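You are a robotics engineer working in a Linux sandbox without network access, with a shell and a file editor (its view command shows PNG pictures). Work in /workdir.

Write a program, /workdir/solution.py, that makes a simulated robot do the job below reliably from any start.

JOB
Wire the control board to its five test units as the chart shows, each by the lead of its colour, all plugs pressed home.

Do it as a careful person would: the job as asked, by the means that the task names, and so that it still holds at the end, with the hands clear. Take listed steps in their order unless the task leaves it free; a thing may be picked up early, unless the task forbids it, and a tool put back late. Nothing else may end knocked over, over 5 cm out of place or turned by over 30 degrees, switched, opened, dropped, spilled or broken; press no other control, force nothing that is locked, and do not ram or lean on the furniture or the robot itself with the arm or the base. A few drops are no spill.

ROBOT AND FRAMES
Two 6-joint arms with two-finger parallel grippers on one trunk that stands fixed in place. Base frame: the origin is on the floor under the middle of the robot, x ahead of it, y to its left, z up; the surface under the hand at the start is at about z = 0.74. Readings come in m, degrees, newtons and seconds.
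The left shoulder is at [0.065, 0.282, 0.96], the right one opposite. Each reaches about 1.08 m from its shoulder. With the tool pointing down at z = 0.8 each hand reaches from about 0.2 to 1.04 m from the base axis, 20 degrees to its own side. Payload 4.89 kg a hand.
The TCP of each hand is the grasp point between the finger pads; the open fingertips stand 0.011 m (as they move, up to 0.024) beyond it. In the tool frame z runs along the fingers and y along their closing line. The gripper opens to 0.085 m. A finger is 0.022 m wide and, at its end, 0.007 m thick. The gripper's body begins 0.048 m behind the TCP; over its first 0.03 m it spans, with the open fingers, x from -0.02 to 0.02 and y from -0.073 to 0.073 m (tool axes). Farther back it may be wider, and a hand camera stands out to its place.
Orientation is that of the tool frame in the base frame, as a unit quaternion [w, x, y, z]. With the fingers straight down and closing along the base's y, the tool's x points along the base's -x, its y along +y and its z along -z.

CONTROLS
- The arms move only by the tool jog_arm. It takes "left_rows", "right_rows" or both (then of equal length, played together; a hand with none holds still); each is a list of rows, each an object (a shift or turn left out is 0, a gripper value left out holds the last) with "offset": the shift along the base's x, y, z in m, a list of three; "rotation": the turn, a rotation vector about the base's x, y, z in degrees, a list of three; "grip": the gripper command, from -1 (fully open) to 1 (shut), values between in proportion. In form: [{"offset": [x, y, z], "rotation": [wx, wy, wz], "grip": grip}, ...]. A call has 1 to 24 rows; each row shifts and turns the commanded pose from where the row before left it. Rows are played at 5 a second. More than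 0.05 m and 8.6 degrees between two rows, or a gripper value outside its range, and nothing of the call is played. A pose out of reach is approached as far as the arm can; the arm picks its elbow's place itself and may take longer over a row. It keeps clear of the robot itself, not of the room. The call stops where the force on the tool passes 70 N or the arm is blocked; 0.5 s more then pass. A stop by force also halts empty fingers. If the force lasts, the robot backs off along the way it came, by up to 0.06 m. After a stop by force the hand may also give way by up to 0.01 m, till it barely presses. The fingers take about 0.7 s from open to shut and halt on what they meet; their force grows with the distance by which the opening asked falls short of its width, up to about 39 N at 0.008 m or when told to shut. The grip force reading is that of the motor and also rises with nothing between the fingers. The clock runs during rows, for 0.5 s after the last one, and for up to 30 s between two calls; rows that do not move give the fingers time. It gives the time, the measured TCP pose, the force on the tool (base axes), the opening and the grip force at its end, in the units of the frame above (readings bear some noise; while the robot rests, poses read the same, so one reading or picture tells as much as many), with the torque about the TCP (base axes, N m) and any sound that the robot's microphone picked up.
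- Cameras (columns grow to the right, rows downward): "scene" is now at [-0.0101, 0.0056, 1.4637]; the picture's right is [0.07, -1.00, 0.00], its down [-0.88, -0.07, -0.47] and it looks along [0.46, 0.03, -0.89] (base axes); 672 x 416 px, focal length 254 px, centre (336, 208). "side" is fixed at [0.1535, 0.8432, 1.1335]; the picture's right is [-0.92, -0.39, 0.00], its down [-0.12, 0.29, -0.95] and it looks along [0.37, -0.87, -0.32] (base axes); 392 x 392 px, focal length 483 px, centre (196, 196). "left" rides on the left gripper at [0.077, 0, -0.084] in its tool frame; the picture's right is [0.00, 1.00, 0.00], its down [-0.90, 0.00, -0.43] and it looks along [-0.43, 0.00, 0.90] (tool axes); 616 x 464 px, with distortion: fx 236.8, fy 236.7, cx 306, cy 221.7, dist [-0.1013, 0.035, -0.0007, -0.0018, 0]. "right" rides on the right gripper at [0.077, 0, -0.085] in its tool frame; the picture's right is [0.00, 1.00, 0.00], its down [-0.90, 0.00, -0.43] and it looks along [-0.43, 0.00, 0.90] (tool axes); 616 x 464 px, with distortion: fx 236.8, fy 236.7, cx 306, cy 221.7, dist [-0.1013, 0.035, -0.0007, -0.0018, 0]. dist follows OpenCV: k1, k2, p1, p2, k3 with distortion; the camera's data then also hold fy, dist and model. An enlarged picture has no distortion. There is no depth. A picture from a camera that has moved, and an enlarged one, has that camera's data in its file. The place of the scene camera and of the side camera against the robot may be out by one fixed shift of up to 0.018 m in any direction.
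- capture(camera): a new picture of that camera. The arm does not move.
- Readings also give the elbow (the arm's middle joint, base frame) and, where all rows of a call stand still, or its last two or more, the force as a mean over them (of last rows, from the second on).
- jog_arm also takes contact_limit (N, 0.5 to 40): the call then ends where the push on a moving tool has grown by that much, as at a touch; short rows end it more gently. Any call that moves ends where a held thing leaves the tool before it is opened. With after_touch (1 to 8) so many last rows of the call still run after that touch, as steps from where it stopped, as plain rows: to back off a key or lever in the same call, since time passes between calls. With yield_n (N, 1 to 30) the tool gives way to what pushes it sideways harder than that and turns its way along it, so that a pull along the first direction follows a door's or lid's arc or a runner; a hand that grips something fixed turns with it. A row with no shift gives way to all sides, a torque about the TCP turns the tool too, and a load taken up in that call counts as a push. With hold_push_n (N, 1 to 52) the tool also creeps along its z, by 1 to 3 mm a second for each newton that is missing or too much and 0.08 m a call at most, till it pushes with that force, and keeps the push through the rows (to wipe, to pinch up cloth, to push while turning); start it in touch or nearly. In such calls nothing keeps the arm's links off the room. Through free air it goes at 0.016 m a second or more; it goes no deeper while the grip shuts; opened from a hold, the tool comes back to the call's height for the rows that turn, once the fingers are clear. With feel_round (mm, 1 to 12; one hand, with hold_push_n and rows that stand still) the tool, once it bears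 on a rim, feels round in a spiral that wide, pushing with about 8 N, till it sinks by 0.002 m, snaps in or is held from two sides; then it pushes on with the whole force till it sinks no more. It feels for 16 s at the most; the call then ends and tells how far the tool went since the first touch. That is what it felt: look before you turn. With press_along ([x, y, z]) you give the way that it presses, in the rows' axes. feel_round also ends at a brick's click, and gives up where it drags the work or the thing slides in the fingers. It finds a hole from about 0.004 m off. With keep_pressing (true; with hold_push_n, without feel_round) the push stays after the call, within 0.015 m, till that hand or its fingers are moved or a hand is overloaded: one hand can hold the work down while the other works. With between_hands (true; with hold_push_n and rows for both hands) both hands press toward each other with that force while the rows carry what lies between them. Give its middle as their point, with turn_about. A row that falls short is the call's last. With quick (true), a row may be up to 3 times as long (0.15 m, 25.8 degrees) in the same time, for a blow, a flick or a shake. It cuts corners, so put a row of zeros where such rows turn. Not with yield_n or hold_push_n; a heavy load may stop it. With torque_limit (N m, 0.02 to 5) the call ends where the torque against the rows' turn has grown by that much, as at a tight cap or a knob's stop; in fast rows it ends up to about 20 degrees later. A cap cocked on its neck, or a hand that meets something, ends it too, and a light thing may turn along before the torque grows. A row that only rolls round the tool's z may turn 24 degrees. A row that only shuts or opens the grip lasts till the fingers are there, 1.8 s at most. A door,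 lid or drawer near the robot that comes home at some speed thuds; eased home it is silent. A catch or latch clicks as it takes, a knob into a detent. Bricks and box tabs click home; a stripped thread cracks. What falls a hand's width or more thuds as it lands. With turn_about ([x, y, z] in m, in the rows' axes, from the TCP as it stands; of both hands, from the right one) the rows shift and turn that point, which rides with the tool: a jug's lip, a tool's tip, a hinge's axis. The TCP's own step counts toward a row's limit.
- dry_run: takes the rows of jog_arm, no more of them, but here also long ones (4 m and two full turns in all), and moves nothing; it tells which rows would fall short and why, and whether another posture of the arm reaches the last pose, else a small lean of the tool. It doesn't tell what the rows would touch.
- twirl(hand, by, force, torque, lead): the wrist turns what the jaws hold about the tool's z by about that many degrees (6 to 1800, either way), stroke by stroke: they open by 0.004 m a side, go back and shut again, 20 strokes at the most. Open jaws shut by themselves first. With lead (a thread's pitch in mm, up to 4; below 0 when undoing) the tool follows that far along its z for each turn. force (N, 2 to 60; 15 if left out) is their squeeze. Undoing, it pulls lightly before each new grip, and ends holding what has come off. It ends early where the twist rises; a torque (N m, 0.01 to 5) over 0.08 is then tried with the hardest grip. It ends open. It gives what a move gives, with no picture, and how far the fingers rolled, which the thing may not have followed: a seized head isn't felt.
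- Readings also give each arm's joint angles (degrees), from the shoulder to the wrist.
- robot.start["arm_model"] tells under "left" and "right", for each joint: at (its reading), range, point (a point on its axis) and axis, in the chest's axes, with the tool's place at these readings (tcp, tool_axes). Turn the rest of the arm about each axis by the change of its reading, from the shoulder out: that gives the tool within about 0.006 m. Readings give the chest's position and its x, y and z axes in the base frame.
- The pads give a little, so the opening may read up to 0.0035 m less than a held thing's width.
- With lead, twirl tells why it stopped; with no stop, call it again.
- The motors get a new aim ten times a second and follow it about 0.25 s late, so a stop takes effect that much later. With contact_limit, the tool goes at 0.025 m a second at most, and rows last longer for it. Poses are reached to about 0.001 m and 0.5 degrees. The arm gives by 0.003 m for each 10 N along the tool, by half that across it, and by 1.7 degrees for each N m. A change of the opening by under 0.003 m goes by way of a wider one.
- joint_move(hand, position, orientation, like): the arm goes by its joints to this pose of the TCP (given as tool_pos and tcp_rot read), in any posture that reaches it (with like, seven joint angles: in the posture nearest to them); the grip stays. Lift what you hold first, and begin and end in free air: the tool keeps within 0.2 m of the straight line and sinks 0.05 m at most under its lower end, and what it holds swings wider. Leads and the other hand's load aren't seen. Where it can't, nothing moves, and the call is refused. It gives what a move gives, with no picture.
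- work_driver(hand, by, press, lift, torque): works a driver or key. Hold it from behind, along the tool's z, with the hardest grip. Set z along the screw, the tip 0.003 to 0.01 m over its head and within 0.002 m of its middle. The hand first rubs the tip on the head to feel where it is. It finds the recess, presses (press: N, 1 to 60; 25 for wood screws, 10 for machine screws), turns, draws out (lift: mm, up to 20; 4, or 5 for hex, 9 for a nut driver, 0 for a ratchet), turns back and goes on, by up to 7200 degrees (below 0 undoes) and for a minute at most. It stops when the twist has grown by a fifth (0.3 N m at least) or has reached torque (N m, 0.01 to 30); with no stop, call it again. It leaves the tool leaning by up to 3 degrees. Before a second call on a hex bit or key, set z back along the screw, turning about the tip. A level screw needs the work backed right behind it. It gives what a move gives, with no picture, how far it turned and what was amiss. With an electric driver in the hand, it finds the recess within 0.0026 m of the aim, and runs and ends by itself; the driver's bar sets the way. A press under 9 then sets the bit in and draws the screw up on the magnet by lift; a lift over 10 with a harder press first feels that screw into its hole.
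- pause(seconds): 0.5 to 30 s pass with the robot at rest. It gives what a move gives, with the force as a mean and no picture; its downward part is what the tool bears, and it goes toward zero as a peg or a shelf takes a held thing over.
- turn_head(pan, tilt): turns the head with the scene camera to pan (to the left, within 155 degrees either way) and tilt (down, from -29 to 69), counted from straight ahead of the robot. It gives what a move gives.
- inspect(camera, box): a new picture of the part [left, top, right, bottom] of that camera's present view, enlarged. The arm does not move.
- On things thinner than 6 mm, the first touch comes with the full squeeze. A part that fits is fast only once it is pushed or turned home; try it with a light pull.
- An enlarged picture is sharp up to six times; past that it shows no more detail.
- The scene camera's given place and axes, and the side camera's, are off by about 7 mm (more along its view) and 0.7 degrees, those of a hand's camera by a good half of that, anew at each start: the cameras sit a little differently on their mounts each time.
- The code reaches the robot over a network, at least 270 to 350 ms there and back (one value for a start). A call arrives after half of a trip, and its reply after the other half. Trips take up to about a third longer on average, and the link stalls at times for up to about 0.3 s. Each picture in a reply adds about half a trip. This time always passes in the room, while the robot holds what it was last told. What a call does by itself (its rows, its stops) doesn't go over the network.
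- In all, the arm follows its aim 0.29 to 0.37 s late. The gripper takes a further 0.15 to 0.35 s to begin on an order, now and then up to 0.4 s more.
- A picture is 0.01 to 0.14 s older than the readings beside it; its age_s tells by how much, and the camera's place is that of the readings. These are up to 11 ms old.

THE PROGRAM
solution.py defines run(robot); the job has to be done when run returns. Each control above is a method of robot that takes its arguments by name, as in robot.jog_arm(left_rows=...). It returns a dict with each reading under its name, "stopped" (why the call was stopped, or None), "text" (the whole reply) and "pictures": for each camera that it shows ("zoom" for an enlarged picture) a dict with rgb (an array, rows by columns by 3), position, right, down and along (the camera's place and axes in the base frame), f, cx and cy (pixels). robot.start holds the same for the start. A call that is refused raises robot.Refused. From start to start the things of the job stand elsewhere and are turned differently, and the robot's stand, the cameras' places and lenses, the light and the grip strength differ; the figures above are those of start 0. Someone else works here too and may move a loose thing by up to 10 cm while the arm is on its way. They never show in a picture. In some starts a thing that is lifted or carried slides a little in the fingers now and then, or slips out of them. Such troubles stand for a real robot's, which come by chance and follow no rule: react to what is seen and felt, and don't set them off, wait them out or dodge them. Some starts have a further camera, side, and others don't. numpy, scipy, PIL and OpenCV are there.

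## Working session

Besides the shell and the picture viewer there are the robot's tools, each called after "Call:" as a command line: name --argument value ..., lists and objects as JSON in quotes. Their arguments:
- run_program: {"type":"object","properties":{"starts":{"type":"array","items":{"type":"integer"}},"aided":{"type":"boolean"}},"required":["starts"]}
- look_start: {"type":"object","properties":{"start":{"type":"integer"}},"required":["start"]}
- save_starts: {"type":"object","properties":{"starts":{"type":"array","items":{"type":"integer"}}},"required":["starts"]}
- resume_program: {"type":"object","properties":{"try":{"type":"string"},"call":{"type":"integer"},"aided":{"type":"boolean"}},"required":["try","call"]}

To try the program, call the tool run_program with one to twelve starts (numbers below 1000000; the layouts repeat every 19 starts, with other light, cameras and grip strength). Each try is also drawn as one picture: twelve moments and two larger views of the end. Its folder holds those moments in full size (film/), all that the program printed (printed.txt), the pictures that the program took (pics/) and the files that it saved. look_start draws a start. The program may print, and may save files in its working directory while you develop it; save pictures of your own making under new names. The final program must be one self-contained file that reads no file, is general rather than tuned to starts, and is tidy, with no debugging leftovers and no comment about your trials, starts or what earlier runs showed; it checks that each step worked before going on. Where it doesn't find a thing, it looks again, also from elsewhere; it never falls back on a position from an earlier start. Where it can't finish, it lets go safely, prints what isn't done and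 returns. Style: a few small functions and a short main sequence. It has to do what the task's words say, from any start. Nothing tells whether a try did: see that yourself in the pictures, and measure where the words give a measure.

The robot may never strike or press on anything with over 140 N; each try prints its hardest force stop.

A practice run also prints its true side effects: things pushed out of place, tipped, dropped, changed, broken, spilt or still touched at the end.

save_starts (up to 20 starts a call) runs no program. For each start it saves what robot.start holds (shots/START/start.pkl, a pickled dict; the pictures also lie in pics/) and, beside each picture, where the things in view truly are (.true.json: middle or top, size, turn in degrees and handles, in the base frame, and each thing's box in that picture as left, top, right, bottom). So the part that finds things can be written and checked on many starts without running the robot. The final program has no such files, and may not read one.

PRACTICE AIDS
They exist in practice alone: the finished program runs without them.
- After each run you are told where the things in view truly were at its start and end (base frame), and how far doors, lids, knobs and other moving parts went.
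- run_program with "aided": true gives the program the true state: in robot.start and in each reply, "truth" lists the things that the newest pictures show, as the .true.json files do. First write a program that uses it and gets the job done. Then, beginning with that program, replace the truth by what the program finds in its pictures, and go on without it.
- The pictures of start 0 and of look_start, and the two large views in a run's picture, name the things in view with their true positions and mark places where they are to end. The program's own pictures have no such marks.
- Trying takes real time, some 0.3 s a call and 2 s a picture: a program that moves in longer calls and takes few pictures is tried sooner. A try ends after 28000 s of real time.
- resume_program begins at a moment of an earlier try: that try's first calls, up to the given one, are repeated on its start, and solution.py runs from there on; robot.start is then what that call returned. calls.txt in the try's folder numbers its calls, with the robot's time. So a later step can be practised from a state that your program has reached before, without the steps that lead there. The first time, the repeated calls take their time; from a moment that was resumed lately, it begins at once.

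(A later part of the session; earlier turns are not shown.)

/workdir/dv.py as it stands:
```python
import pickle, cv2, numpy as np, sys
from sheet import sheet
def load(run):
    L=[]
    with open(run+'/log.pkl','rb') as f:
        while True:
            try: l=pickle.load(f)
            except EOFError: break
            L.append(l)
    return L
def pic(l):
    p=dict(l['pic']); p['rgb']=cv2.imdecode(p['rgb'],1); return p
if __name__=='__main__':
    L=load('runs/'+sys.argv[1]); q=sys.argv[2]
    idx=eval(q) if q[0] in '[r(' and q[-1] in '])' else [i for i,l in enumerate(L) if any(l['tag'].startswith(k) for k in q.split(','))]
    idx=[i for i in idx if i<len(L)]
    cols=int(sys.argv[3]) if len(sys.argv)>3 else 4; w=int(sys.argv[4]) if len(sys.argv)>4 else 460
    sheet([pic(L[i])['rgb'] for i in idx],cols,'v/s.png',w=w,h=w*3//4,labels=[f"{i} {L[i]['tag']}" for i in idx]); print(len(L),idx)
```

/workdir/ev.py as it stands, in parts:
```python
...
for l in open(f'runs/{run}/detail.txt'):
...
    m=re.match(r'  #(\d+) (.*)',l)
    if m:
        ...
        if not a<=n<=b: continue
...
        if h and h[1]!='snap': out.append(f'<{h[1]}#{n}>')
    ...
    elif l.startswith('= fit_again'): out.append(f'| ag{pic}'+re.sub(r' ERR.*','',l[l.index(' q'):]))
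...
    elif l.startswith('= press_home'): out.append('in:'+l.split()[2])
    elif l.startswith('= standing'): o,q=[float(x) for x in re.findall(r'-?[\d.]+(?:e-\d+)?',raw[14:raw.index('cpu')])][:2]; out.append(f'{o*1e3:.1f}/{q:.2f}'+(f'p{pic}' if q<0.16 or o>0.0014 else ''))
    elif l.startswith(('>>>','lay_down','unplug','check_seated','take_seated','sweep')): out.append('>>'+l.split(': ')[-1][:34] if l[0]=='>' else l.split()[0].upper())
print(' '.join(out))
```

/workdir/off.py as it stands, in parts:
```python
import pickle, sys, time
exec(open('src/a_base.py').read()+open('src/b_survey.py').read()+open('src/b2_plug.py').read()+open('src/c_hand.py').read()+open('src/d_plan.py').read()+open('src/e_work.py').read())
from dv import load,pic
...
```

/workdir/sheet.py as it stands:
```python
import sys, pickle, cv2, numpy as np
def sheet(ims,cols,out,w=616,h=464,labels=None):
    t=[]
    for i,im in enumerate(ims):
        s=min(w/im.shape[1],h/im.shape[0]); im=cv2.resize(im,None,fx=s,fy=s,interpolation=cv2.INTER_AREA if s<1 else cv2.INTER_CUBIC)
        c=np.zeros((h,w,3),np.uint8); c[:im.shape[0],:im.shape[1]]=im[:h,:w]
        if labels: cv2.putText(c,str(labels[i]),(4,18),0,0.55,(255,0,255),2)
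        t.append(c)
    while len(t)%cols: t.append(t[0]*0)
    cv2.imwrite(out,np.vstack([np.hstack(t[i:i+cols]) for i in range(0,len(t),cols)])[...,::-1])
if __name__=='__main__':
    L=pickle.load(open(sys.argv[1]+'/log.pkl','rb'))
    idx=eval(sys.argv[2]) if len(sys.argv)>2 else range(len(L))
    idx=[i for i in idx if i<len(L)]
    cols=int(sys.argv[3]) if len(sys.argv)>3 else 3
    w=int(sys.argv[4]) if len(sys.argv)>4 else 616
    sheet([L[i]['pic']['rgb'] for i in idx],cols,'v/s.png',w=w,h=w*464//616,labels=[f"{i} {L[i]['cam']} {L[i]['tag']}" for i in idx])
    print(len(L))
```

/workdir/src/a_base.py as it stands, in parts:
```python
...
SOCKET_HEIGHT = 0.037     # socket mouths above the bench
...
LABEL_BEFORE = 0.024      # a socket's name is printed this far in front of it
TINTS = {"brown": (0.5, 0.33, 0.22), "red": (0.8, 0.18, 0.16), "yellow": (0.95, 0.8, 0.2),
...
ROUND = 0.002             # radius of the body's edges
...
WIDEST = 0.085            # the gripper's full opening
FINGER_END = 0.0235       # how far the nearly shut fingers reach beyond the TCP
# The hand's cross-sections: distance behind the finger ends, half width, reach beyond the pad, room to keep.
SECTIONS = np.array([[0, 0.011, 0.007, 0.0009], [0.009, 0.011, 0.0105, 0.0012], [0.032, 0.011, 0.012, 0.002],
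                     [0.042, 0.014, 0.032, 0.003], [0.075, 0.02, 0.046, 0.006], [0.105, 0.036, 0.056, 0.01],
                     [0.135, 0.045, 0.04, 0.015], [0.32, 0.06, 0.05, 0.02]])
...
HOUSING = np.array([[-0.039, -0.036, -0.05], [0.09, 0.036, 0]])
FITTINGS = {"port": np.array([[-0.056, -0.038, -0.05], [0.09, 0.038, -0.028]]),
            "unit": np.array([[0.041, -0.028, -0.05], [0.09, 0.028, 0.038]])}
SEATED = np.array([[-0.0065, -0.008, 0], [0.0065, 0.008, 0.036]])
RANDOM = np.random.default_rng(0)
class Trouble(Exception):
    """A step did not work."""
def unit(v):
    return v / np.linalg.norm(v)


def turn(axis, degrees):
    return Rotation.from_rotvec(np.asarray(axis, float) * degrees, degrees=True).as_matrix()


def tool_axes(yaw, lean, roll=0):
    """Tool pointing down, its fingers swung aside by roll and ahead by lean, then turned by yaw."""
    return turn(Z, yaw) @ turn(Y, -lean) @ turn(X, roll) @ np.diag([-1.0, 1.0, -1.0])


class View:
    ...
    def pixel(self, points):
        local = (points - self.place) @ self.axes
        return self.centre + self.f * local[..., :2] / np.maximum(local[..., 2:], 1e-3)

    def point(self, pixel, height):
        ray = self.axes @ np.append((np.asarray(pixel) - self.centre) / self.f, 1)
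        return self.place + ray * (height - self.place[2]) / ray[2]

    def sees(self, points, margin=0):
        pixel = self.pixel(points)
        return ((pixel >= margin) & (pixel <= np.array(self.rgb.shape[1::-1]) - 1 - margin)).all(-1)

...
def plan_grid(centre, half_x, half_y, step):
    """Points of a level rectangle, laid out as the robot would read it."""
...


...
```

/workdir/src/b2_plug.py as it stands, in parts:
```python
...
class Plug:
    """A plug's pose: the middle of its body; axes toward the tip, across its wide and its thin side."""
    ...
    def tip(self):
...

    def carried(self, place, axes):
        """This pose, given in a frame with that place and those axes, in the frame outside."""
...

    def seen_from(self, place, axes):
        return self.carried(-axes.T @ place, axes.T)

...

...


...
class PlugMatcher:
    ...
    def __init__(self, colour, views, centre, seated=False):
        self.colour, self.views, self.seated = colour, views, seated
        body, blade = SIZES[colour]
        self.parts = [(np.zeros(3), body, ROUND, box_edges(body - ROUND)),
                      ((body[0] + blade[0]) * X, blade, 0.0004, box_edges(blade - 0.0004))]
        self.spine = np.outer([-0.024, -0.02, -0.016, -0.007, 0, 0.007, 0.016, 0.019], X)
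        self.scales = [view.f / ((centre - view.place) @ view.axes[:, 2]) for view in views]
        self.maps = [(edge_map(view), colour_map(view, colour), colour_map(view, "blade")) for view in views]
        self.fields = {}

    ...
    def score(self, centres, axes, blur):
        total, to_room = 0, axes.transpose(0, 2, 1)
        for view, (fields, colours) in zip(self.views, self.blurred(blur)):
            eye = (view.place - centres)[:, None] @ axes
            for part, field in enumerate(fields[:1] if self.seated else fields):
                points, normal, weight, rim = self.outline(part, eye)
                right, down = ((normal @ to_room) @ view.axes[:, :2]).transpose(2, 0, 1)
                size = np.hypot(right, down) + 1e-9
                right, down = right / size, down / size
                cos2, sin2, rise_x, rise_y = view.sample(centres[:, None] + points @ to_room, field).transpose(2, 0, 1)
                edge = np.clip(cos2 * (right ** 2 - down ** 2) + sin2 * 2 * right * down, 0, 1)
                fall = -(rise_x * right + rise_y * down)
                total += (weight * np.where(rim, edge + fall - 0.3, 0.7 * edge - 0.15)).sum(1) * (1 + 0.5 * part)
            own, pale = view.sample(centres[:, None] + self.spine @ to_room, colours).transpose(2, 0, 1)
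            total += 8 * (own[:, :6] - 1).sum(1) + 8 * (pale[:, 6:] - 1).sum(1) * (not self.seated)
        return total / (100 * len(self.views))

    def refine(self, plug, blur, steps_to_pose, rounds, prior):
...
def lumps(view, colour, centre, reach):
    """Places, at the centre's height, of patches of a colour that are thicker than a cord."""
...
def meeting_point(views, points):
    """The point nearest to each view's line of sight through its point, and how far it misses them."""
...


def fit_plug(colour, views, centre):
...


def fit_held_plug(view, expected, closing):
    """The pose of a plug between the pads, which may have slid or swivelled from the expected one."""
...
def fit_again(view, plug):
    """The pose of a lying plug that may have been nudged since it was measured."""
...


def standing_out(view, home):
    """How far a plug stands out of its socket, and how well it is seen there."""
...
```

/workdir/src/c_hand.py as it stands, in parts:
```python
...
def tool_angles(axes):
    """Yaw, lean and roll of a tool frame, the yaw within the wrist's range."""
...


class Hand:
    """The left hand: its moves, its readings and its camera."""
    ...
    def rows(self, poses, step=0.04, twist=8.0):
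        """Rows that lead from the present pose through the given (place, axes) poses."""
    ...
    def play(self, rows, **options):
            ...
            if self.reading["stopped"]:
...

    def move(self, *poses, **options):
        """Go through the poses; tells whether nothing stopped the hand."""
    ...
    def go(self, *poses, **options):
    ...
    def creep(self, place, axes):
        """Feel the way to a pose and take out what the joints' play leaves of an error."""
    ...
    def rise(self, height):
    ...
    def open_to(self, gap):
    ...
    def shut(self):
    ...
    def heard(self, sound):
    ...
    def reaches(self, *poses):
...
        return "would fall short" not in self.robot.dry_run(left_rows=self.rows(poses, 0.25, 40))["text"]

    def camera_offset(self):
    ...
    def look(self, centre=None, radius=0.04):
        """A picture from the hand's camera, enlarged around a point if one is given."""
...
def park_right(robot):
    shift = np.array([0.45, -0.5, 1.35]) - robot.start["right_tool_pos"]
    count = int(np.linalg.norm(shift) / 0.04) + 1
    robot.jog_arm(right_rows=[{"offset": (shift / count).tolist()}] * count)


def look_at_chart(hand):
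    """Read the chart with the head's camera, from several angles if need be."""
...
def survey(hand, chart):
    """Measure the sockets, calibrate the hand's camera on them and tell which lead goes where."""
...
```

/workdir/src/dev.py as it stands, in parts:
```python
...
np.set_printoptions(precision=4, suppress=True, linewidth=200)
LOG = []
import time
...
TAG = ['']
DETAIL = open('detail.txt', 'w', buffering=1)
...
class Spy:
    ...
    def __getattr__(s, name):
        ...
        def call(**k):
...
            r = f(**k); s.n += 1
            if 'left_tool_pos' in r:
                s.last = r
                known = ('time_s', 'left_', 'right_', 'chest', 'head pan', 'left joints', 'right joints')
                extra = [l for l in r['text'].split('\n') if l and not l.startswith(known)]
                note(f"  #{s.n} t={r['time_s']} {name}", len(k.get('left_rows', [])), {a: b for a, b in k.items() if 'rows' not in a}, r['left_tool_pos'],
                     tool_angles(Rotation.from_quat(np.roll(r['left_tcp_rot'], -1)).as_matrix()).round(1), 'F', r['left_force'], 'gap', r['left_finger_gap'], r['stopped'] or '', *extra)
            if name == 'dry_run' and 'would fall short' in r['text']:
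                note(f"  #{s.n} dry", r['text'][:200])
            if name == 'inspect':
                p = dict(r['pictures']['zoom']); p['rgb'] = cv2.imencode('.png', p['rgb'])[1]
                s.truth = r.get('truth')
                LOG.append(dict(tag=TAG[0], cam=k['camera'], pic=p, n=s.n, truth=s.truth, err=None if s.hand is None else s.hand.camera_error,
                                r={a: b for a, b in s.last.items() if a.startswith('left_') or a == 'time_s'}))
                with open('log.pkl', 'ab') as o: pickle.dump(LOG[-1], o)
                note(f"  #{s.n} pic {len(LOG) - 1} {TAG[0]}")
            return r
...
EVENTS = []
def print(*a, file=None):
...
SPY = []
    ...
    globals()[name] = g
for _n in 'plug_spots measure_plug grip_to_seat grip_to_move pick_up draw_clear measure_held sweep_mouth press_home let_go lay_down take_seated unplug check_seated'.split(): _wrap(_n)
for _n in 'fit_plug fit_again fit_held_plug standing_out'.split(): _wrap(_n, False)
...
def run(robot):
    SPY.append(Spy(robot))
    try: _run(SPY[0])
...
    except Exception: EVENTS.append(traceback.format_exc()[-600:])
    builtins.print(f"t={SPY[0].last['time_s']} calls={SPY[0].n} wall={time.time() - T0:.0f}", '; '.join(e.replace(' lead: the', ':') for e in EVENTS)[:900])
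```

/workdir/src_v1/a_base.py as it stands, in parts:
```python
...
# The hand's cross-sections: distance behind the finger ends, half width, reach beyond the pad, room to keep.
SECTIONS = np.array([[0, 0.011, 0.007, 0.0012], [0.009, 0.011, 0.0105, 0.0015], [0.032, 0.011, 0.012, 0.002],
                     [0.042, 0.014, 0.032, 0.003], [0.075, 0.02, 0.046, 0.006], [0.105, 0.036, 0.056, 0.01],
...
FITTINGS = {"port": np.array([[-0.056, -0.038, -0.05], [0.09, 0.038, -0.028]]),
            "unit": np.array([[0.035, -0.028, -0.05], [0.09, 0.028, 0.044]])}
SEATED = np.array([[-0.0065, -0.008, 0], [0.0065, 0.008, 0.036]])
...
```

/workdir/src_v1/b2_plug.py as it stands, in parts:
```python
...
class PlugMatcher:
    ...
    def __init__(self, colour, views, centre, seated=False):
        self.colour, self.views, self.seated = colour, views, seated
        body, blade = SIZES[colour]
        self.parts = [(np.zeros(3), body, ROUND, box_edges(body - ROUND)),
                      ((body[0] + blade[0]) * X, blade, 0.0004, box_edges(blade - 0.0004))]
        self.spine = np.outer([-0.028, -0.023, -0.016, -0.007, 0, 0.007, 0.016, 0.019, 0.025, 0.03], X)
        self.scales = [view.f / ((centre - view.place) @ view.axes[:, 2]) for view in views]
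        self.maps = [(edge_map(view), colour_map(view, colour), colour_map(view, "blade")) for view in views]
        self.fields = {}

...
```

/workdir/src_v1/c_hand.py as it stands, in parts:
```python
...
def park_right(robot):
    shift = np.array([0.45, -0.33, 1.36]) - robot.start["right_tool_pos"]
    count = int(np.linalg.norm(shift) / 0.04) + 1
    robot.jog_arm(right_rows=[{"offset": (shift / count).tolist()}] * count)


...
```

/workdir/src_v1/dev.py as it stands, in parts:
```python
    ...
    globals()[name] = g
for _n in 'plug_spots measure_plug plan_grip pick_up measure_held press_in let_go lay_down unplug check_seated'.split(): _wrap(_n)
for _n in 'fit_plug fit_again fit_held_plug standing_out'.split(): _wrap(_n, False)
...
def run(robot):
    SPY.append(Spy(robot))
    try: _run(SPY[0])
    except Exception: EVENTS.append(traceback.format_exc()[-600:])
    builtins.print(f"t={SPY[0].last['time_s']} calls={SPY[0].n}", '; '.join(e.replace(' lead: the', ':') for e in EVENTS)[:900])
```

View /workdir/v/s.png

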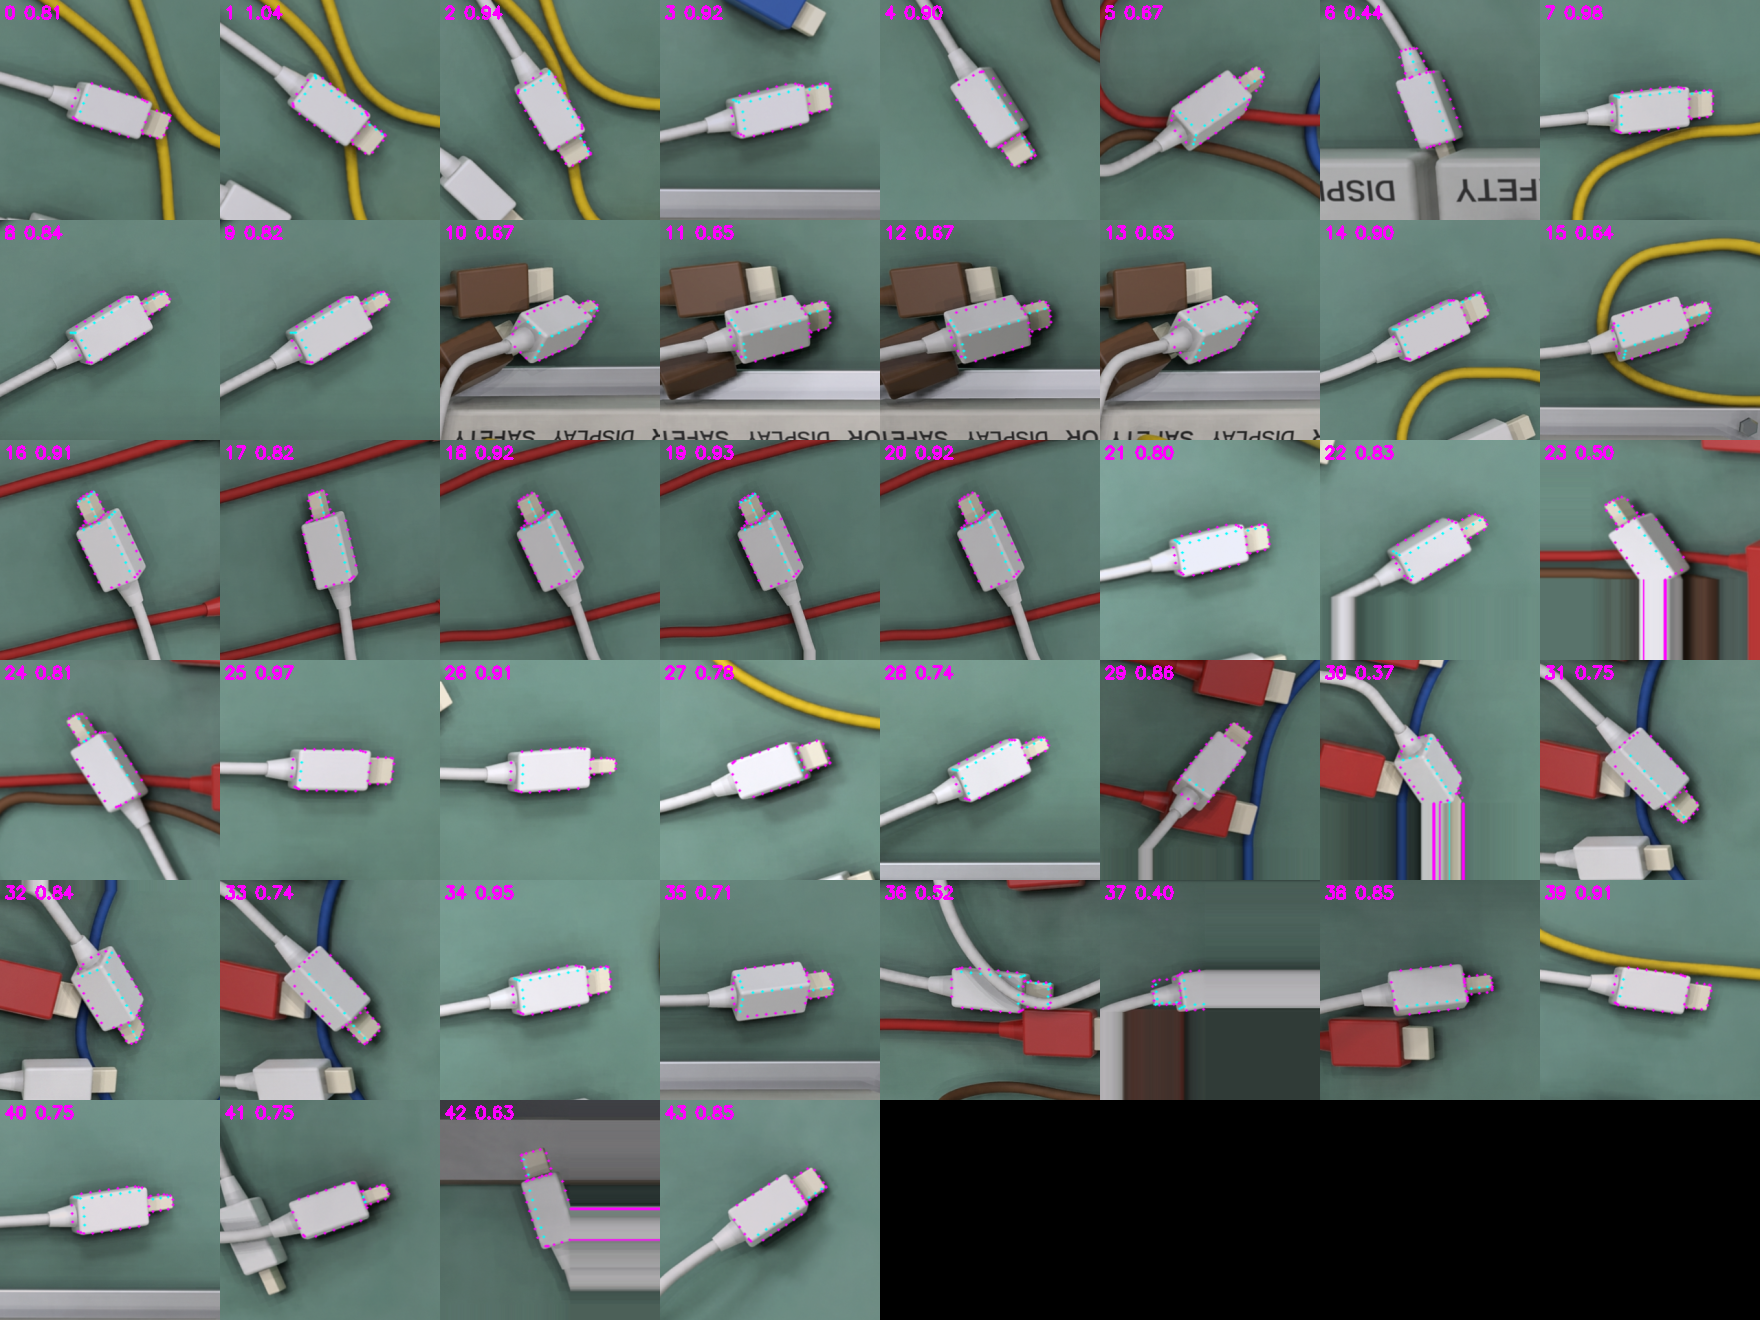

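```bash
cd /workdir; cp -r src src_v1 2>/dev/null; python3 - <<'E'
p='src/b2_plug.py'; s=open(p).read()
s=s.replace("self.spine = np.outer([-0.028, -0.023, -0.016, -0.007, 0, 0.007, 0.016, 0.019, 0.025, 0.03], X)",
 "self.spine = np.outer([-0.024, -0.02, -0.016, -0.007, 0, 0.007, 0.016, 0.019], X)")
s=s.replace("total += 8 * (own[:, :6] - 1).sum(1)\n            if not self.seated:\n                total += 8 * (pale[:, 6:8] - 1 - own[:, 8:]).sum(1)",
 "total += 8 * (own[:, :6] - 1).sum(1) + 8 * (pale[:, 6:] - 1).sum(1) * (not self.seated)")
s=s.replace('''    def seen_from(self, place, axes):
        return self.carried(-axes.T @ place, axes.T)
''','''    def seen_from(self, place, axes):
        return self.carried(-axes.T @ place, axes.T)

    def width(self, direction):
        return 2 * np.abs(direction @ self.axes) @ self.body

    def squared(self, direction):
        """This pose, turned a little so that one of its side faces looks along the direction."""
        face = self.axes[:, 1 + np.abs(direction @ self.axes[:, 1:]).argmax()]
        change = Rotation.align_vectors([direction * np.sign(direction @ face)], [face])[0].as_matrix()
        return Plug(self.colour, self.centre.copy(), change @ self.axes, self.quality)
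''')
open(p,'w').write(s)
p='src/a_base.py'; s=open(p).read()
s=s.replace("[[0, 0.011, 0.007, 0.0012], [0.009, 0.011, 0.0105, 0.0015]","[[0, 0.011, 0.007, 0.0009], [0.009, 0.011, 0.0105, 0.0012]")
s=s.replace('"unit": np.array([[0.035, -0.028, -0.05], [0.09, 0.028, 0.044]])','"unit": np.array([[0.041, -0.028, -0.05], [0.09, 0.028, 0.038]])')
s=s.replace("LABEL_BEFORE =","BENCH_DEPTH = 0.262       # how far the bench reaches in front of the sockets\nLABEL_BEFORE =")
s=s.replace("WIDEST = 0.085 ","SHOULDER = np.array([0.065, 0.282, 0.96])\nWIDEST = 0.085 ")
open(p,'w').write(s)
p='src/c_hand.py'; s=open(p).read()
s=s.replace("np.array([0.45, -0.33, 1.36])","np.array([0.45, -0.5, 1.35])")
s=s.replace('''        return "would fall short" not in self.robot.dry_run(left_rows=self.rows(poses, 0.25, 40))["text"]
''','''        """Whether the arm can pass the poses, with a little to spare toward its trunk."""
        poses = [*poses, (poses[-1][0] - 0.008 * X, poses[-1][1])]
        return "would fall short" not in self.robot.dry_run(left_rows=self.rows(poses, 0.25, 40))["text"]
''')
open(p,'w').write(s)
E
cat > src/d_plan.py <<'E'
# ---------------------------------------------------------------- planning grips

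def hand_points(gap):
    """Points of the hand and its camera in the tool's frame, and the room that each needs."""
    points = [(x, 0, -0.084, 0.01) for x in (0.05, 0.064, 0.077)]
    for behind in np.r_[0:0.05:0.005, 0.05:0.32:0.013]:
        half, reach, room = (np.interp(behind, SECTIONS[:, 0], column) for column in SECTIONS.T[1:])
        inner = gap / 2 if behind < 0.06 else 0
        points += [(x, side * y, FINGER_END - behind, room) for x in np.linspace(-half, half, 4)
                   for y in np.linspace(inner, gap / 2 + reach, 3) for side in (-1, 1)]
    return np.array(points)[:, :3], np.array(points)[:, 3]


def wrist_bottom(place, axes):
    """Height of the underside of the joint between forearm and wrist; it sinks as the tool points outward."""
    wrist = place - 0.242 * axes[:, 2]
    outward = axes[:, 2] @ unit((wrist - SHOULDER) * [1, 1, 0])
    return wrist[2] - 0.1 * max(outward, 0) / np.hypot(outward, axes[2, 2]) - 0.092


class Bench:
    """The sockets, keyed by (colour, end), which of them hold a plug, and the room left to the hand."""

    def __init__(self, wiring):
        self.sockets = {(colour, end): socket for colour, pair in wiring.items()
                        for end, socket in zip(("port", "unit"), pair)}
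        self.filled = set()
        self.row, self.middle, self.top = np.mean(list(self.sockets.values()), 0)
        self.table = self.top - SOCKET_HEIGHT

    def colours(self):
        """The leads from right to left, so that the hand stays free to come from the left."""
        last = {colour: socket[1] for (colour, _), socket in sorted(self.sockets.items(), key=lambda item: item[1][1])}
        return sorted(last, key=last.get)

    def seated(self, colour):
        return [key for key in sorted(self.filled) if key[0] == colour]

    def empty(self, colour):
        """A lead's empty sockets; the one that is better reached from the left comes last."""
        def rank(key):
            y = self.sockets[key][1]
            return not any(0 < self.sockets[other][1] - y < 0.05 for other in self.filled), y

        return sorted((key for key in self.sockets if key[0] == colour and key not in self.filled), key=rank)

    def home(self, key, flip=1):
        """A plug's pose when it is pressed home; it fits either way round."""
        return Plug(key[0], self.sockets[key] + 0.0113 * Z, np.array([-Z, flip * Y, flip * X]).T)

    def on_row(self, point):
        return any(((HOUSING[0] <= point - socket) & (point - socket <= HOUSING[1]))[:2].all()
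                   for socket in self.sockets.values())

    def room(self, place, axes, gap, without=None):
        """The hand's least spare room at a pose; below zero it comes too near to something."""
        boxes = [socket + shape for key, socket in self.sockets.items() for shape in (HOUSING, FITTINGS[key[1]])]
        low, high = np.swapaxes(boxes + [self.sockets[key] + SEATED for key in self.filled - {without}], 0, 1)
        points, needed = hand_points(gap)
        points = place + points @ axes.T
        height = points[:, 2] - self.table
        to_chart = np.maximum(self.row + 0.09 + 0.5 * height - points[:, 0], height - 0.27)
        near = points[height < 0.12, None]
        to_boxes = np.full(len(points), 1.0)
        to_boxes[height < 0.12] = np.maximum(low - near, near - high).max(2).min(1)
        return min((np.min([height, to_chart, to_boxes], 0) - needed).min(), wrist_bottom(place, axes) - self.table)


class Grip:
    """A way to take a plug: from which face, how far off square, how steeply from behind and how deep."""

    def __init__(self, face, skew, slant, depth):
        self.face, self.skew, self.slant, self.depth = face, skew, slant, depth

    def pose(self, plug, skew=None):
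        """The tool's pose: the fingers end short of the body's front, and the camera sees the blade."""
        side = plug.axes @ turn(X, self.face + (self.skew if skew is None else skew))
        cos, sin = np.cos(np.radians(self.slant)), np.sin(np.radians(self.slant))
        place = [0.008 - FINGER_END * cos - 0.011 * sin, 0, FINGER_END * sin + 0.011 * cos - self.depth]
        return plug.centre + side @ place, side @ tool_axes(180, self.slant - 90)

    def held(self, plug):
        """The plug in the tool's frame once the pads have squared it."""
        return plug.seen_from(*self.pose(plug, 0))

    def opening(self, plug):
        return plug.width(self.pose(plug)[1][:, 1]) + 0.011

    def awkwardness(self, plug):
        closing = self.pose(plug)[1][:, 1]
        return (self.skew / 14) ** 2 + ((self.slant - 36) / 10) ** 2 + (0.007 - self.depth) / 0.003 + 2 * closing[2] ** 2


def tool_pose(held, goal):
    """The tool's pose that puts a held plug at the goal."""
    axes = goal.axes @ held.axes.T
    return goal.centre - axes @ held.centre, axes


def way_in(bench, place, axes):
    """Poses on the way to a socket: where the plug is looked at over the bare bench, then ever nearer."""
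    back = -unit(axes[:, 2] * [1, 1, 0])
    across = np.clip(place[1] + 0.025 * back[1], bench.middle - 0.19, bench.middle + 0.21)
    return [(np.array([bench.row - 0.13, across, bench.table + 0.145]), tool_axes(tool_angles(axes)[0], -15)),
            (place + 0.02 * back + 0.06 * Z, axes), (place + 0.02 * back + 0.028 * Z, axes)]


def way_down(bench, place, axes):
    return [(np.r_[place[:2], bench.table + 0.2], axes), (place + 0.04 * Z, axes)]


def seating(hand, bench, held, tightest=-0.001):
    """An empty socket and a tool pose that seats the held plug in it, from the front or else from a side."""
    for key in bench.empty(held.colour):
        poses = [tool_pose(held, bench.home(key, flip)) for flip in (1, -1)]
        for place, axes in sorted(poses, key=lambda pose: pose[1][1, 2] - pose[1][0, 2]):
            if axes[0, 2] > -0.3 and bench.room(place, axes, held.width(Y) + 0.007) > tightest \
                    and hand.reaches(*way_in(bench, place, axes), (place, axes)):
                return key, place, axes
    return None


def possible_grips(bench, plug, slants, depths, spread):
    """Grips with room for the hand, the handiest first; spread varies the choice after a failure."""
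    grips = []
    for face, skew, slant in product((0, 90, 180, 270), range(-32, 33, 8), slants):
        axes = Grip(face, skew, slant, 0).pose(plug)[1]
        if axes[2, 2] < -0.45 and abs(axes[2, 1]) < 0.75:
            choices = (Grip(face, skew, slant, depth) for depth in depths)
            grips.append(next((grip for grip in choices if bench.room(*grip.pose(plug), grip.opening(plug)) > 0), None))
    return sorted(filter(None, grips), key=lambda grip: grip.awkwardness(plug) + spread * RANDOM.random())


def can_take(hand, bench, plug, grip):
    place, axes = grip.pose(plug)
    return hand.reaches(*way_down(bench, place, axes), (place, axes))


def grip_to_seat(hand, bench, plug, spread):
    """A grip with which the plug can be taken and seated; None if there is none."""
    seatable = {}
    for grip in possible_grips(bench, plug, (25, 31, 37, 43, 49), (0.007, 0.0052, 0.004, 0.003, 0.002), spread)[:20]:
        kind = grip.face, grip.slant
        if kind not in seatable:
            seatable[kind] = seating(hand, bench, grip.held(plug))
        if seatable[kind] and can_take(hand, bench, plug, grip):
            return grip
    return None


def grip_to_move(hand, bench, plug, spread):
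    """Any grip with which the plug can be laid elsewhere; None if there is none."""
    grips = possible_grips(bench, plug, (43, 55, 70, 90), (0.0052, 0.003, 0.001, -0.001), spread)
    return next((grip for grip in grips[:20] if can_take(hand, bench, plug, grip)), None)


E
cat > src/e_work.py <<'E'
# ---------------------------------------------------------------- finding loose plugs

def plug_spots(hand, bench, colour, station):
    """Where loose plugs of a colour may lie, those on the open bench first."""
    hand.rise(bench.table + 0.22)
    x, y = np.array([bench.row - 0.04, bench.middle]) + station
    hand.move((np.array([x, y, bench.table + 0.28]), tool_axes(0, -15)))
    spots = []
    for side in (-0.19, 0.19):
        centre = np.array([x - 0.1, y + side, bench.table + 0.01])
        view = hand.look(centre, 0.2)
        seated = [unit(bench.home(key).centre - view.place) for key in bench.seated(colour)]
        for spot in lumps(view, colour, centre, 0.3):
            raised = view.point(view.pixel(spot), bench.top + 0.01)
            spot = raised if bench.on_row(raised) else spot
            if spot[0] > bench.row - BENCH_DEPTH and abs(spot[1]) < 0.55 \
                    and all(np.linalg.norm(np.cross(spot - view.place, ray)) > 0.014 for ray in seated) \
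                    and all(np.linalg.norm(spot - other) > 0.012 for other in spots):
                spots.append(spot)
    return sorted(spots, key=lambda spot: abs(bench.row - 0.16 - spot[0]) + max(abs(spot[1] - bench.middle) - 0.36, 0))


def measure_plug(hand, bench, colour, spot):
    """The pose of the plug at about this spot, from two views; None if there is no plug."""
    for _ in range(2):
        stations = [np.r_[spot[:2] + shift, bench.table + 0.22] for shift in ([0.04, -0.07], [0.12, 0.07])]
        views = []
        for station in sorted(stations, key=lambda station: np.linalg.norm(station - hand.place)):
            hand.move((station, tool_axes(0, -10)))
            views.append(hand.look(spot, 0.05))
        meetings = [meeting_point(views, pair) for pair in product(*(lumps(view, colour, spot, 0.07) for view in views))]
        centres = [point for point, miss in meetings if miss < 0.004 and -0.004 < point[2] - bench.table < 0.12]
        spot = min(centres or [spot], key=lambda point: np.linalg.norm(point - spot))
        if all(view.sees(plan_grid(spot, 0.022, 0.022, 0.022)).all() for view in views):
            break
    plug = fit_plug(colour, views, spot)
    if plug.quality < 0.5 or any(np.linalg.norm(plug.centre - bench.home(key).centre) < 0.008 for key in bench.filled):
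        return None
    flat = plug.squared(Z)
    flat.centre[2] = bench.table + flat.width(Z) / 2
    lies_flat = abs(plug.centre[2] - flat.centre[2]) < 0.002 and (np.abs(plug.axes - flat.axes)[2] < [0.11, 0.2, 0.2]).all()
    return flat if lies_flat else plug


def loose_plugs(hand, bench, colour, other_first):
    """The lead's loose plugs, one by one; looks from further places till all of them are found."""
    found, tried = [], []
    for station in ((0, 0), (-0.08, -0.2), (-0.08, 0.2), (0.14, 0)):
        spots = plug_spots(hand, bench, colour, station)[:4]
        if other_first and not bench.seated(colour):
            spots[:2] = spots[:2][::-1]
        for spot in spots:
            if any(np.linalg.norm(spot - other) < 0.008 for other in tried):
                continue
            tried.append(spot)
            plug = measure_plug(hand, bench, colour, spot)
            if plug and all(np.linalg.norm(plug.centre - other.centre) > 0.008 for other in found):
                found.append(plug)
                yield plug
                if len(found) == len(bench.empty(colour)):
                    return


# ---------------------------------------------------------------- handling plugs

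def pick_up(hand, bench, plug, grip):
    """Take a plug and lift it; gives its expected pose in the tool's frame."""
    hand.open_to(grip.opening(plug))
    hand.go(*way_down(bench, *grip.pose(plug)))
    plug = fit_again(hand.look(plug.centre, 0.03), plug)
    place, axes = grip.pose(plug)
    if plug.quality < 0.3 or bench.room(place, axes, grip.opening(plug)) < -0.002:
        raise Trouble("the plug has moved")
    hand.creep(place + 0.012 * Z, axes)
    if hand.creep(place, axes) > grip.depth + 0.003:
        raise Trouble("something is in the fingers' way")
    held = grip.held(plug)
    held.centre += (place - hand.place) @ axes * [1, 0, 1]
    hand.shut()
    hand.rise(bench.table + 0.12)
    if hand.gap < 0.003:
        raise Trouble("the fingers missed the plug")
    return held


def draw_clear(hand, bench, colour):
    """Lift the lead off its neighbours and let its other plug down on the open bench."""
    x, y = np.array([bench.row - 0.19, bench.sockets[bench.empty(colour)[0]][1] + 0.08]) + RANDOM.uniform(-0.015, 0.015, 2)
    places = [(x, min(hand.place[1] + 0.06, 0.36), 0.33), (x, y, 0.33), (x, y, 0.15)]
    hand.move(*[(bench.table * Z + place, tool_axes(0, -15)) for place in places])


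def measure_held(hand, expected):
    """The pose that the plug really has between the pads."""
    if abs(hand.gap - 0.0145) > 0.0028:
        raise Trouble("the plug is not square between the pads")
    outside = expected.carried(hand.place, hand.axes)
    view, closing = hand.look(outside.centre, 0.032), hand.axes[:, 1]
    rolled = Plug(outside.colour, outside.centre, outside.axes @ turn(X, 90))
    fits = [fit_held_plug(view, guess, closing) for guess in (outside, rolled)]
    plug = max(fits, key=lambda fit: fit.quality - 100 * abs(fit.width(closing) - hand.gap) + 0.08 * (fit is fits[0]))
    if plug.quality < 0.2:
        raise Trouble("the plug is not seen between the pads")
    held = plug.seen_from(hand.place, hand.axes)
    held.centre[1] = 0
    return held


def press_home(hand):
    """Feel for the socket and press; tells whether the plug snapped home."""
    hand.play([{}] * 5, hold_push_n=16, feel_round=6, press_along=[0, 0, -1])
    return hand.heard("snap")


def sweep_mouth(hand, place, axes):
    """Push cords off a socket's mouth with the plug's tip."""
    ahead = unit(axes[:, 2] * [1, 1, 0])
    hand.move((place - 0.018 * ahead + 0.006 * Z, axes), contact_limit=3)
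    low = np.r_[place[:2], np.clip(hand.place[2] + 0.001, place[2] + 0.009, place[2] + 0.012)]
    hand.move((low - 0.018 * ahead, axes), (low + 0.004 * ahead, axes), contact_limit=9)


def let_go(hand):
    """Open a little and back out along the fingers, clear of the cords."""
    hand.open_to(hand.gap + 0.009)
    hand.move((hand.place - 0.16 * hand.axes[:, 2], hand.axes))


def plug_in(hand, bench, held):
    """Seat the held plug; it is measured anew before each try."""
    target = seating(hand, bench, held, -0.002)
    for attempt in range(3):
        if target:
            hand.go(way_in(bench, *target[1:])[0])
            held = measure_held(hand, held)
            target = seating(hand, bench, held) or seating(hand, bench, held, -0.005)
        if not target:
            raise Trouble("the plug cannot be seated as it is held")
        key, place, axes = target
        hand.go(*way_in(bench, place, axes)[1:])
        if attempt:
            sweep_mouth(hand, place, axes)
        hand.creep(place + 0.012 * Z, axes)
        if press_home(hand):
            bench.filled.add(key)
            return let_go(hand)
        hand.go((hand.place + 0.02 * Z, axes), way_in(bench, place, axes)[1])
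    raise Trouble("the plug did not go in")


def lay_down(hand, bench, held):
    """Put the held plug on the open bench, pointing away from its seated fellow."""
    anchors = [bench.sockets[key][1] for key in bench.seated(held.colour)] or [bench.middle - 0.1]
    side = 1 if anchors[0] < bench.middle + 0.1 else -1
    spot = np.array([bench.row - 0.175, anchors[0] + 0.09 * side, bench.table + 0.075])
    spot[:2] += RANDOM.uniform(-0.015, 0.015, 2)
    axes = tool_axes(-30 * side, np.clip(-np.degrees(np.arcsin(held.axes[2, 0])), -50, 0))
    hand.rise(bench.table + 0.145)
    hand.move((spot + 0.07 * Z, axes), (spot, axes))
    hand.move((spot - 0.047 * Z, axes), contact_limit=5)
    hand.open_to(0.04)


def take_seated(hand, bench, key):
    """Close the fingers on a seated plug; gives its pose in the tool's frame, or None if the socket is empty."""
    plug, grip = bench.home(key), Grip(180, 0, 35, 0.008)
    place, axes = grip.pose(plug)
    hand.rise(bench.table + 0.2)
    hand.open_to(plug.width(Y) + 0.009)
    hand.go((np.array([bench.row - 0.13, place[1], bench.table + 0.2]), axes), (place - 0.05 * X + 0.02 * Z, axes))
    if hand.creep(place + 0.001 * Z, axes) > 0.005:
        hand.move((hand.place - 0.16 * axes[:, 2], axes))
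        raise Trouble("the seated plug is out of reach")
    hand.shut()
    return grip.held(plug) if hand.gap > 0.009 else None


def unplug(hand, bench, key):
    """Pull a seated plug out again, to start its lead afresh."""
    held = take_seated(hand, bench, key)
    bench.filled.discard(key)
    if held is None:
        let_go(hand)
        raise Trouble("the plug had come out")
    hand.move((hand.place + 0.025 * Z, hand.axes), (hand.place - 0.09 * X + 0.09 * Z, hand.axes))
    return held


def take_plug(hand, bench, colour, failures):
    """Take a plug of this lead: at best one that can be seated at once."""
    spread, awkward, seated = 1.5 * min(failures, 2), [], bench.seated(colour)
    if not seated or failures % 4 < 3:
        for plug in loose_plugs(hand, bench, colour, other_first=failures % 2):
            grip = grip_to_seat(hand, bench, plug, spread)
            if grip:
                return pick_up(hand, bench, plug, grip)
            awkward.append(plug)
    for plug in awkward:
        grip = grip_to_move(hand, bench, plug, spread)
        if grip:
            return pick_up(hand, bench, plug, grip)
    if not seated:
        raise Trouble("no plug was found that can be taken")
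    return unplug(hand, bench, seated[0])


def connect_lead(hand, bench, colour):
    """Seat the lead's loose plugs; one that will not go in is laid down and taken anew."""
    failures = 0
    for _ in range(12):
        if not bench.empty(colour):
            break
        held, seated = None, bench.seated(colour)
        try:
            held = take_plug(hand, bench, colour, failures)
            if not bench.seated(colour):
                failures += len(seated)
                draw_clear(hand, bench, colour)
            plug_in(hand, bench, held)
        except Trouble as trouble:
            failures += 1
            print(f"{colour} lead: {trouble}")
            if held and hand.gap > 0.003:
                lay_down(hand, bench, held)


def looks_seated(hand, bench, key):
    home = bench.home(key)
    hand.rise(bench.table + 0.21)
    for aside in (0, -0.06, 0.06):
        hand.move((home.centre + [-0.1, aside, 0.17], tool_axes(0, 12)))
        out, quality = standing_out(hand.look(home.centre, 0.03), home)
        if quality > 0.15:
            return out < 0.0015
    return False


def check_seated(hand, bench):
    """Look at each seated plug; feel for those in doubt and press them home again."""
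    for key in sorted(bench.filled, key=lambda key: bench.sockets[key][1]):
        if looks_seated(hand, bench, key):
            continue
        try:
            if take_seated(hand, bench, key):
                press_home(hand)
            else:
                bench.filled.discard(key)
            let_go(hand)
        except Trouble as trouble:
            print(f"{key[0]} lead: {trouble}")


def run(robot):
    hand = Hand(robot)
    try:
        park_right(robot)
        bench = Bench(survey(hand, look_at_chart(hand)))
    except Trouble as trouble:
        print(f"Nothing is wired: {trouble}.")
        return
    for _ in range(3):
        for colour in bench.colours():
            connect_lead(hand, bench, colour)
        check_seated(hand, bench)
        if len(bench.filled) == len(bench.sockets):
            break
    hand.rise(bench.table + 0.22)
    hand.move((np.array([bench.row - 0.1, 0.25, bench.table + 0.3]), tool_axes(0, 0)))
    missing = [" ".join(key) for key in bench.sockets if key not in bench.filled]
    print("Not plugged in: " + ", ".join(missing) if missing else "All five leads are plugged in.")
E
python3 - <<'E'
p='/workdir/src/dev.py'; s=open(p).read()
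s=s.replace("r = f(**k); s.n += 1\n","if s.n > CAP or time.time() - T0 > WALL: raise Cap(f'CAP {s.n} {time.time() - T0:.0f}s')\n            r = f(**k); s.n += 1\n")
s=s.replace("LOG = []\n","LOG = []\nimport time\nCAP, WALL, T0 = 750, 2700, time.time()\nclass Cap(BaseException): pass\n",1)
s=s.replace("'plug_spots measure_plug plan_grip pick_up measure_held press_in let_go lay_down unplug check_seated'","'plug_spots measure_plug grip_to_seat grip_to_move pick_up draw_clear measure_held sweep_mouth press_home let_go lay_down take_seated unplug check_seated'")
s=s.replace("    except Exception: EVENTS","    except Cap as e: EVENTS.append(str(e))\n    except Exception: EVENTS")
s=s.replace("calls={SPY[0].n}\"","calls={SPY[0].n} wall={time.time() - T0:.0f}\"")
open(p,'w').write(s)
p='/workdir/ev.py'; s=open(p).read()
s=s.replace("elif l.startswith('= plan_grip'): out.append(re.sub(r\"Grip|'| |\\(\\w+,(?= [pu])\",'',l[11:].replace(\"'\",'')).replace('(','').replace(')',''))","elif l.startswith('= grip_to'): out.append(l[10]+':'+re.sub(r'Grip| |\\(|\\)','',l[14:]))")
s=s.replace("= press_in","= press_home").replace("('>>>','lay_down','unplug','check_seated')","('>>>','lay_down','unplug','check_seated','take_seated','sweep')")
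s=s.replace("h=re.search(r'heard: (.*?)( stopped|$)',r)","h=re.search(r'heard: (.*?)( stopped| hardest|$)',r)")
s=s.replace("elif l.startswith('= standing'): out.append(f'p{pic}'+l[14:40])","elif l.startswith('= standing'): o,q=[float(x) for x in re.findall(r'-?[\\d.]+(?:e-\\d+)?',raw[14:raw.index('cpu')])][:2]; out.append(f'{o*1e3:.1f}/{q:.2f}'+(f'p{pic}' if q<0.16 or o>0.0014 else ''))")
s=s.replace("    l=l.rstrip()\n","    raw=l=l.rstrip()\n")
s=s.replace("elif l.startswith('= fit_held'): out.append(f'| held{pic}'+l[l.index(' q'):].replace(' ERR ','').replace(' dtilt ','t'))","elif l.startswith('= fit_held'): out.append(f'h{pic}'+l[l.index(' q'):].replace(' ERR ','').replace(' dtilt ','t') if not out[-1].startswith(f'h{pic} ') else 'alt'+l[l.index(' q'):].split()[0][1:])")
open(p,'w').write(s)
E
./build.sh dev.py; python3 -m pyflakes solution.py 2>&1 | head; cat > t20.py <<'E'
from off import *
np.set_printoptions(precision=3,suppress=True,linewidth=200)
wiring,W=pickle.load(open('runs/010_start3/wiring.pkl','rb')); B=Bench(wiring)
class H:
    def reaches(s,*a): return True
for c in B.colours():
    for roll in (0,90):
        p=Plug(c,np.array([0.33,0,0]),turn(Z,140)@turn(X,roll)); p.centre[2]=B.table+p.width(Z)/2
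        t=time.time(); g=grip_to_seat(H(),B,p,0); s=seating(H(),B,g.held(p))
        print(c,roll,vars(g),s[0],tool_angles(s[2]).round(),round(B.room(*s[1:],0.02),4),round(time.time()-t,1))
        B.filled.add(s[0])
for k in B.sockets:
    g=Grip(180,0,35,0.008); print(k,tool_angles(g.pose(B.home(k))[1]).round(),round(B.room(*g.pose(B.home(k)),B.home(k).width(Y)+0.009,k),4),end=';')
E
python3 t20.py
```

```text
1125 ../solution.py
python3.13: No module named pyflakes
white 0 {'face': 0, 'skew': 0, 'slant': 37, 'depth': 0.004} ('white', 'unit') [ 0. 37.  0.] 0.0024 0.9
white 90 {'face': 270, 'skew': 0, 'slant': 37, 'depth': 0.004} ('white', 'port') [-90.  37.   0.] 0.0024 0.6
blue 0 {'face': 0, 'skew': 0, 'slant': 43, 'depth': 0.004} ('blue', 'unit') [ 0. 43.  0.] 0.0024 0.8
blue 90 {'face': 270, 'skew': 0, 'slant': 43, 'depth': 0.004} ('blue', 'port') [-90.  43.   0.] 0.0023 0.6
yellow 0 {'face': 0, 'skew': 0, 'slant': 43, 'depth': 0.004} ('yellow', 'unit') [ 0. 43.  0.] 0.0024 0.8
yellow 90 {'face': 270, 'skew': 0, 'slant': 43, 'depth': 0.004} ('yellow', 'port') [-90.  43.   0.] 0.0024 1.0
brown 0 {'face': 0, 'skew': 0, 'slant': 43, 'depth': 0.004} ('brown', 'port') [ 0. 43.  0.] 0.0016 0.6
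brown 90 {'face': 270, 'skew': 0, 'slant': 43, 'depth': 0.0052} ('brown', 'unit') [-90.  43.   0.] -0.0001 0.5
red 0 {'face': 0, 'skew': 0, 'slant': 43, 'depth': 0.004} ('red', 'port') [ 0. 43.  0.] 0.0015 0.6
red 90 {'face': 270, 'skew': 0, 'slant': 43, 'depth': 0.0052} ('red', 'unit') [-90.  43.   0.] 0.0023 0.5
('brown', 'port') [ 0. 35.  0.] -0.0014;('brown', 'unit') [ 0. 35.  0.] 0.0024;('red', 'port') [ 0. 35.  0.] -0.0015;('red', 'unit') [ 0. 35.  0.] 0.0024;('yellow', 'port') [ 0. 35.  0.] -0.0002;('yellow', 'unit') [ 0. 35.  0.] 0.0024;('white', 'port') [ 0. 35.  0.] -0.0001;('white', 'unit') [ 0. 35.  0.] 0.0024;('blue', 'port') [ 0. 35.  0.] -0.0001;('blue', 'unit') [ 0. 35.  0.] 0.0024;
```

```bash
cd /workdir; cat > t21.py <<'E'
from off import *
np.set_printoptions(precision=4,suppress=True,linewidth=200)
wiring,W=pickle.load(open('runs/010_start3/wiring.pkl','rb')); B=Bench(wiring)
p=Plug('white',np.array([0.33,0,0]),turn(Z,140)); p.centre[2]=B.table+p.width(Z)/2
g=Grip(0,0,37,0.0052); pl,ax=g.pose(p); pts,need=hand_points(g.opening(p)); h=(pl+pts@ax.T)[:,2]-B.table-need
print(B.table,p.centre,pts[h.argmin()],h.min(),B.room(pl,ax,g.opening(p)))
E
python3 t21.py
```

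```text
0.7395059969934752 [0.33   0.     0.7458] [-0.011  -0.0118  0.0235] 0.0002299999999999644 -0.0006628371931007362
```

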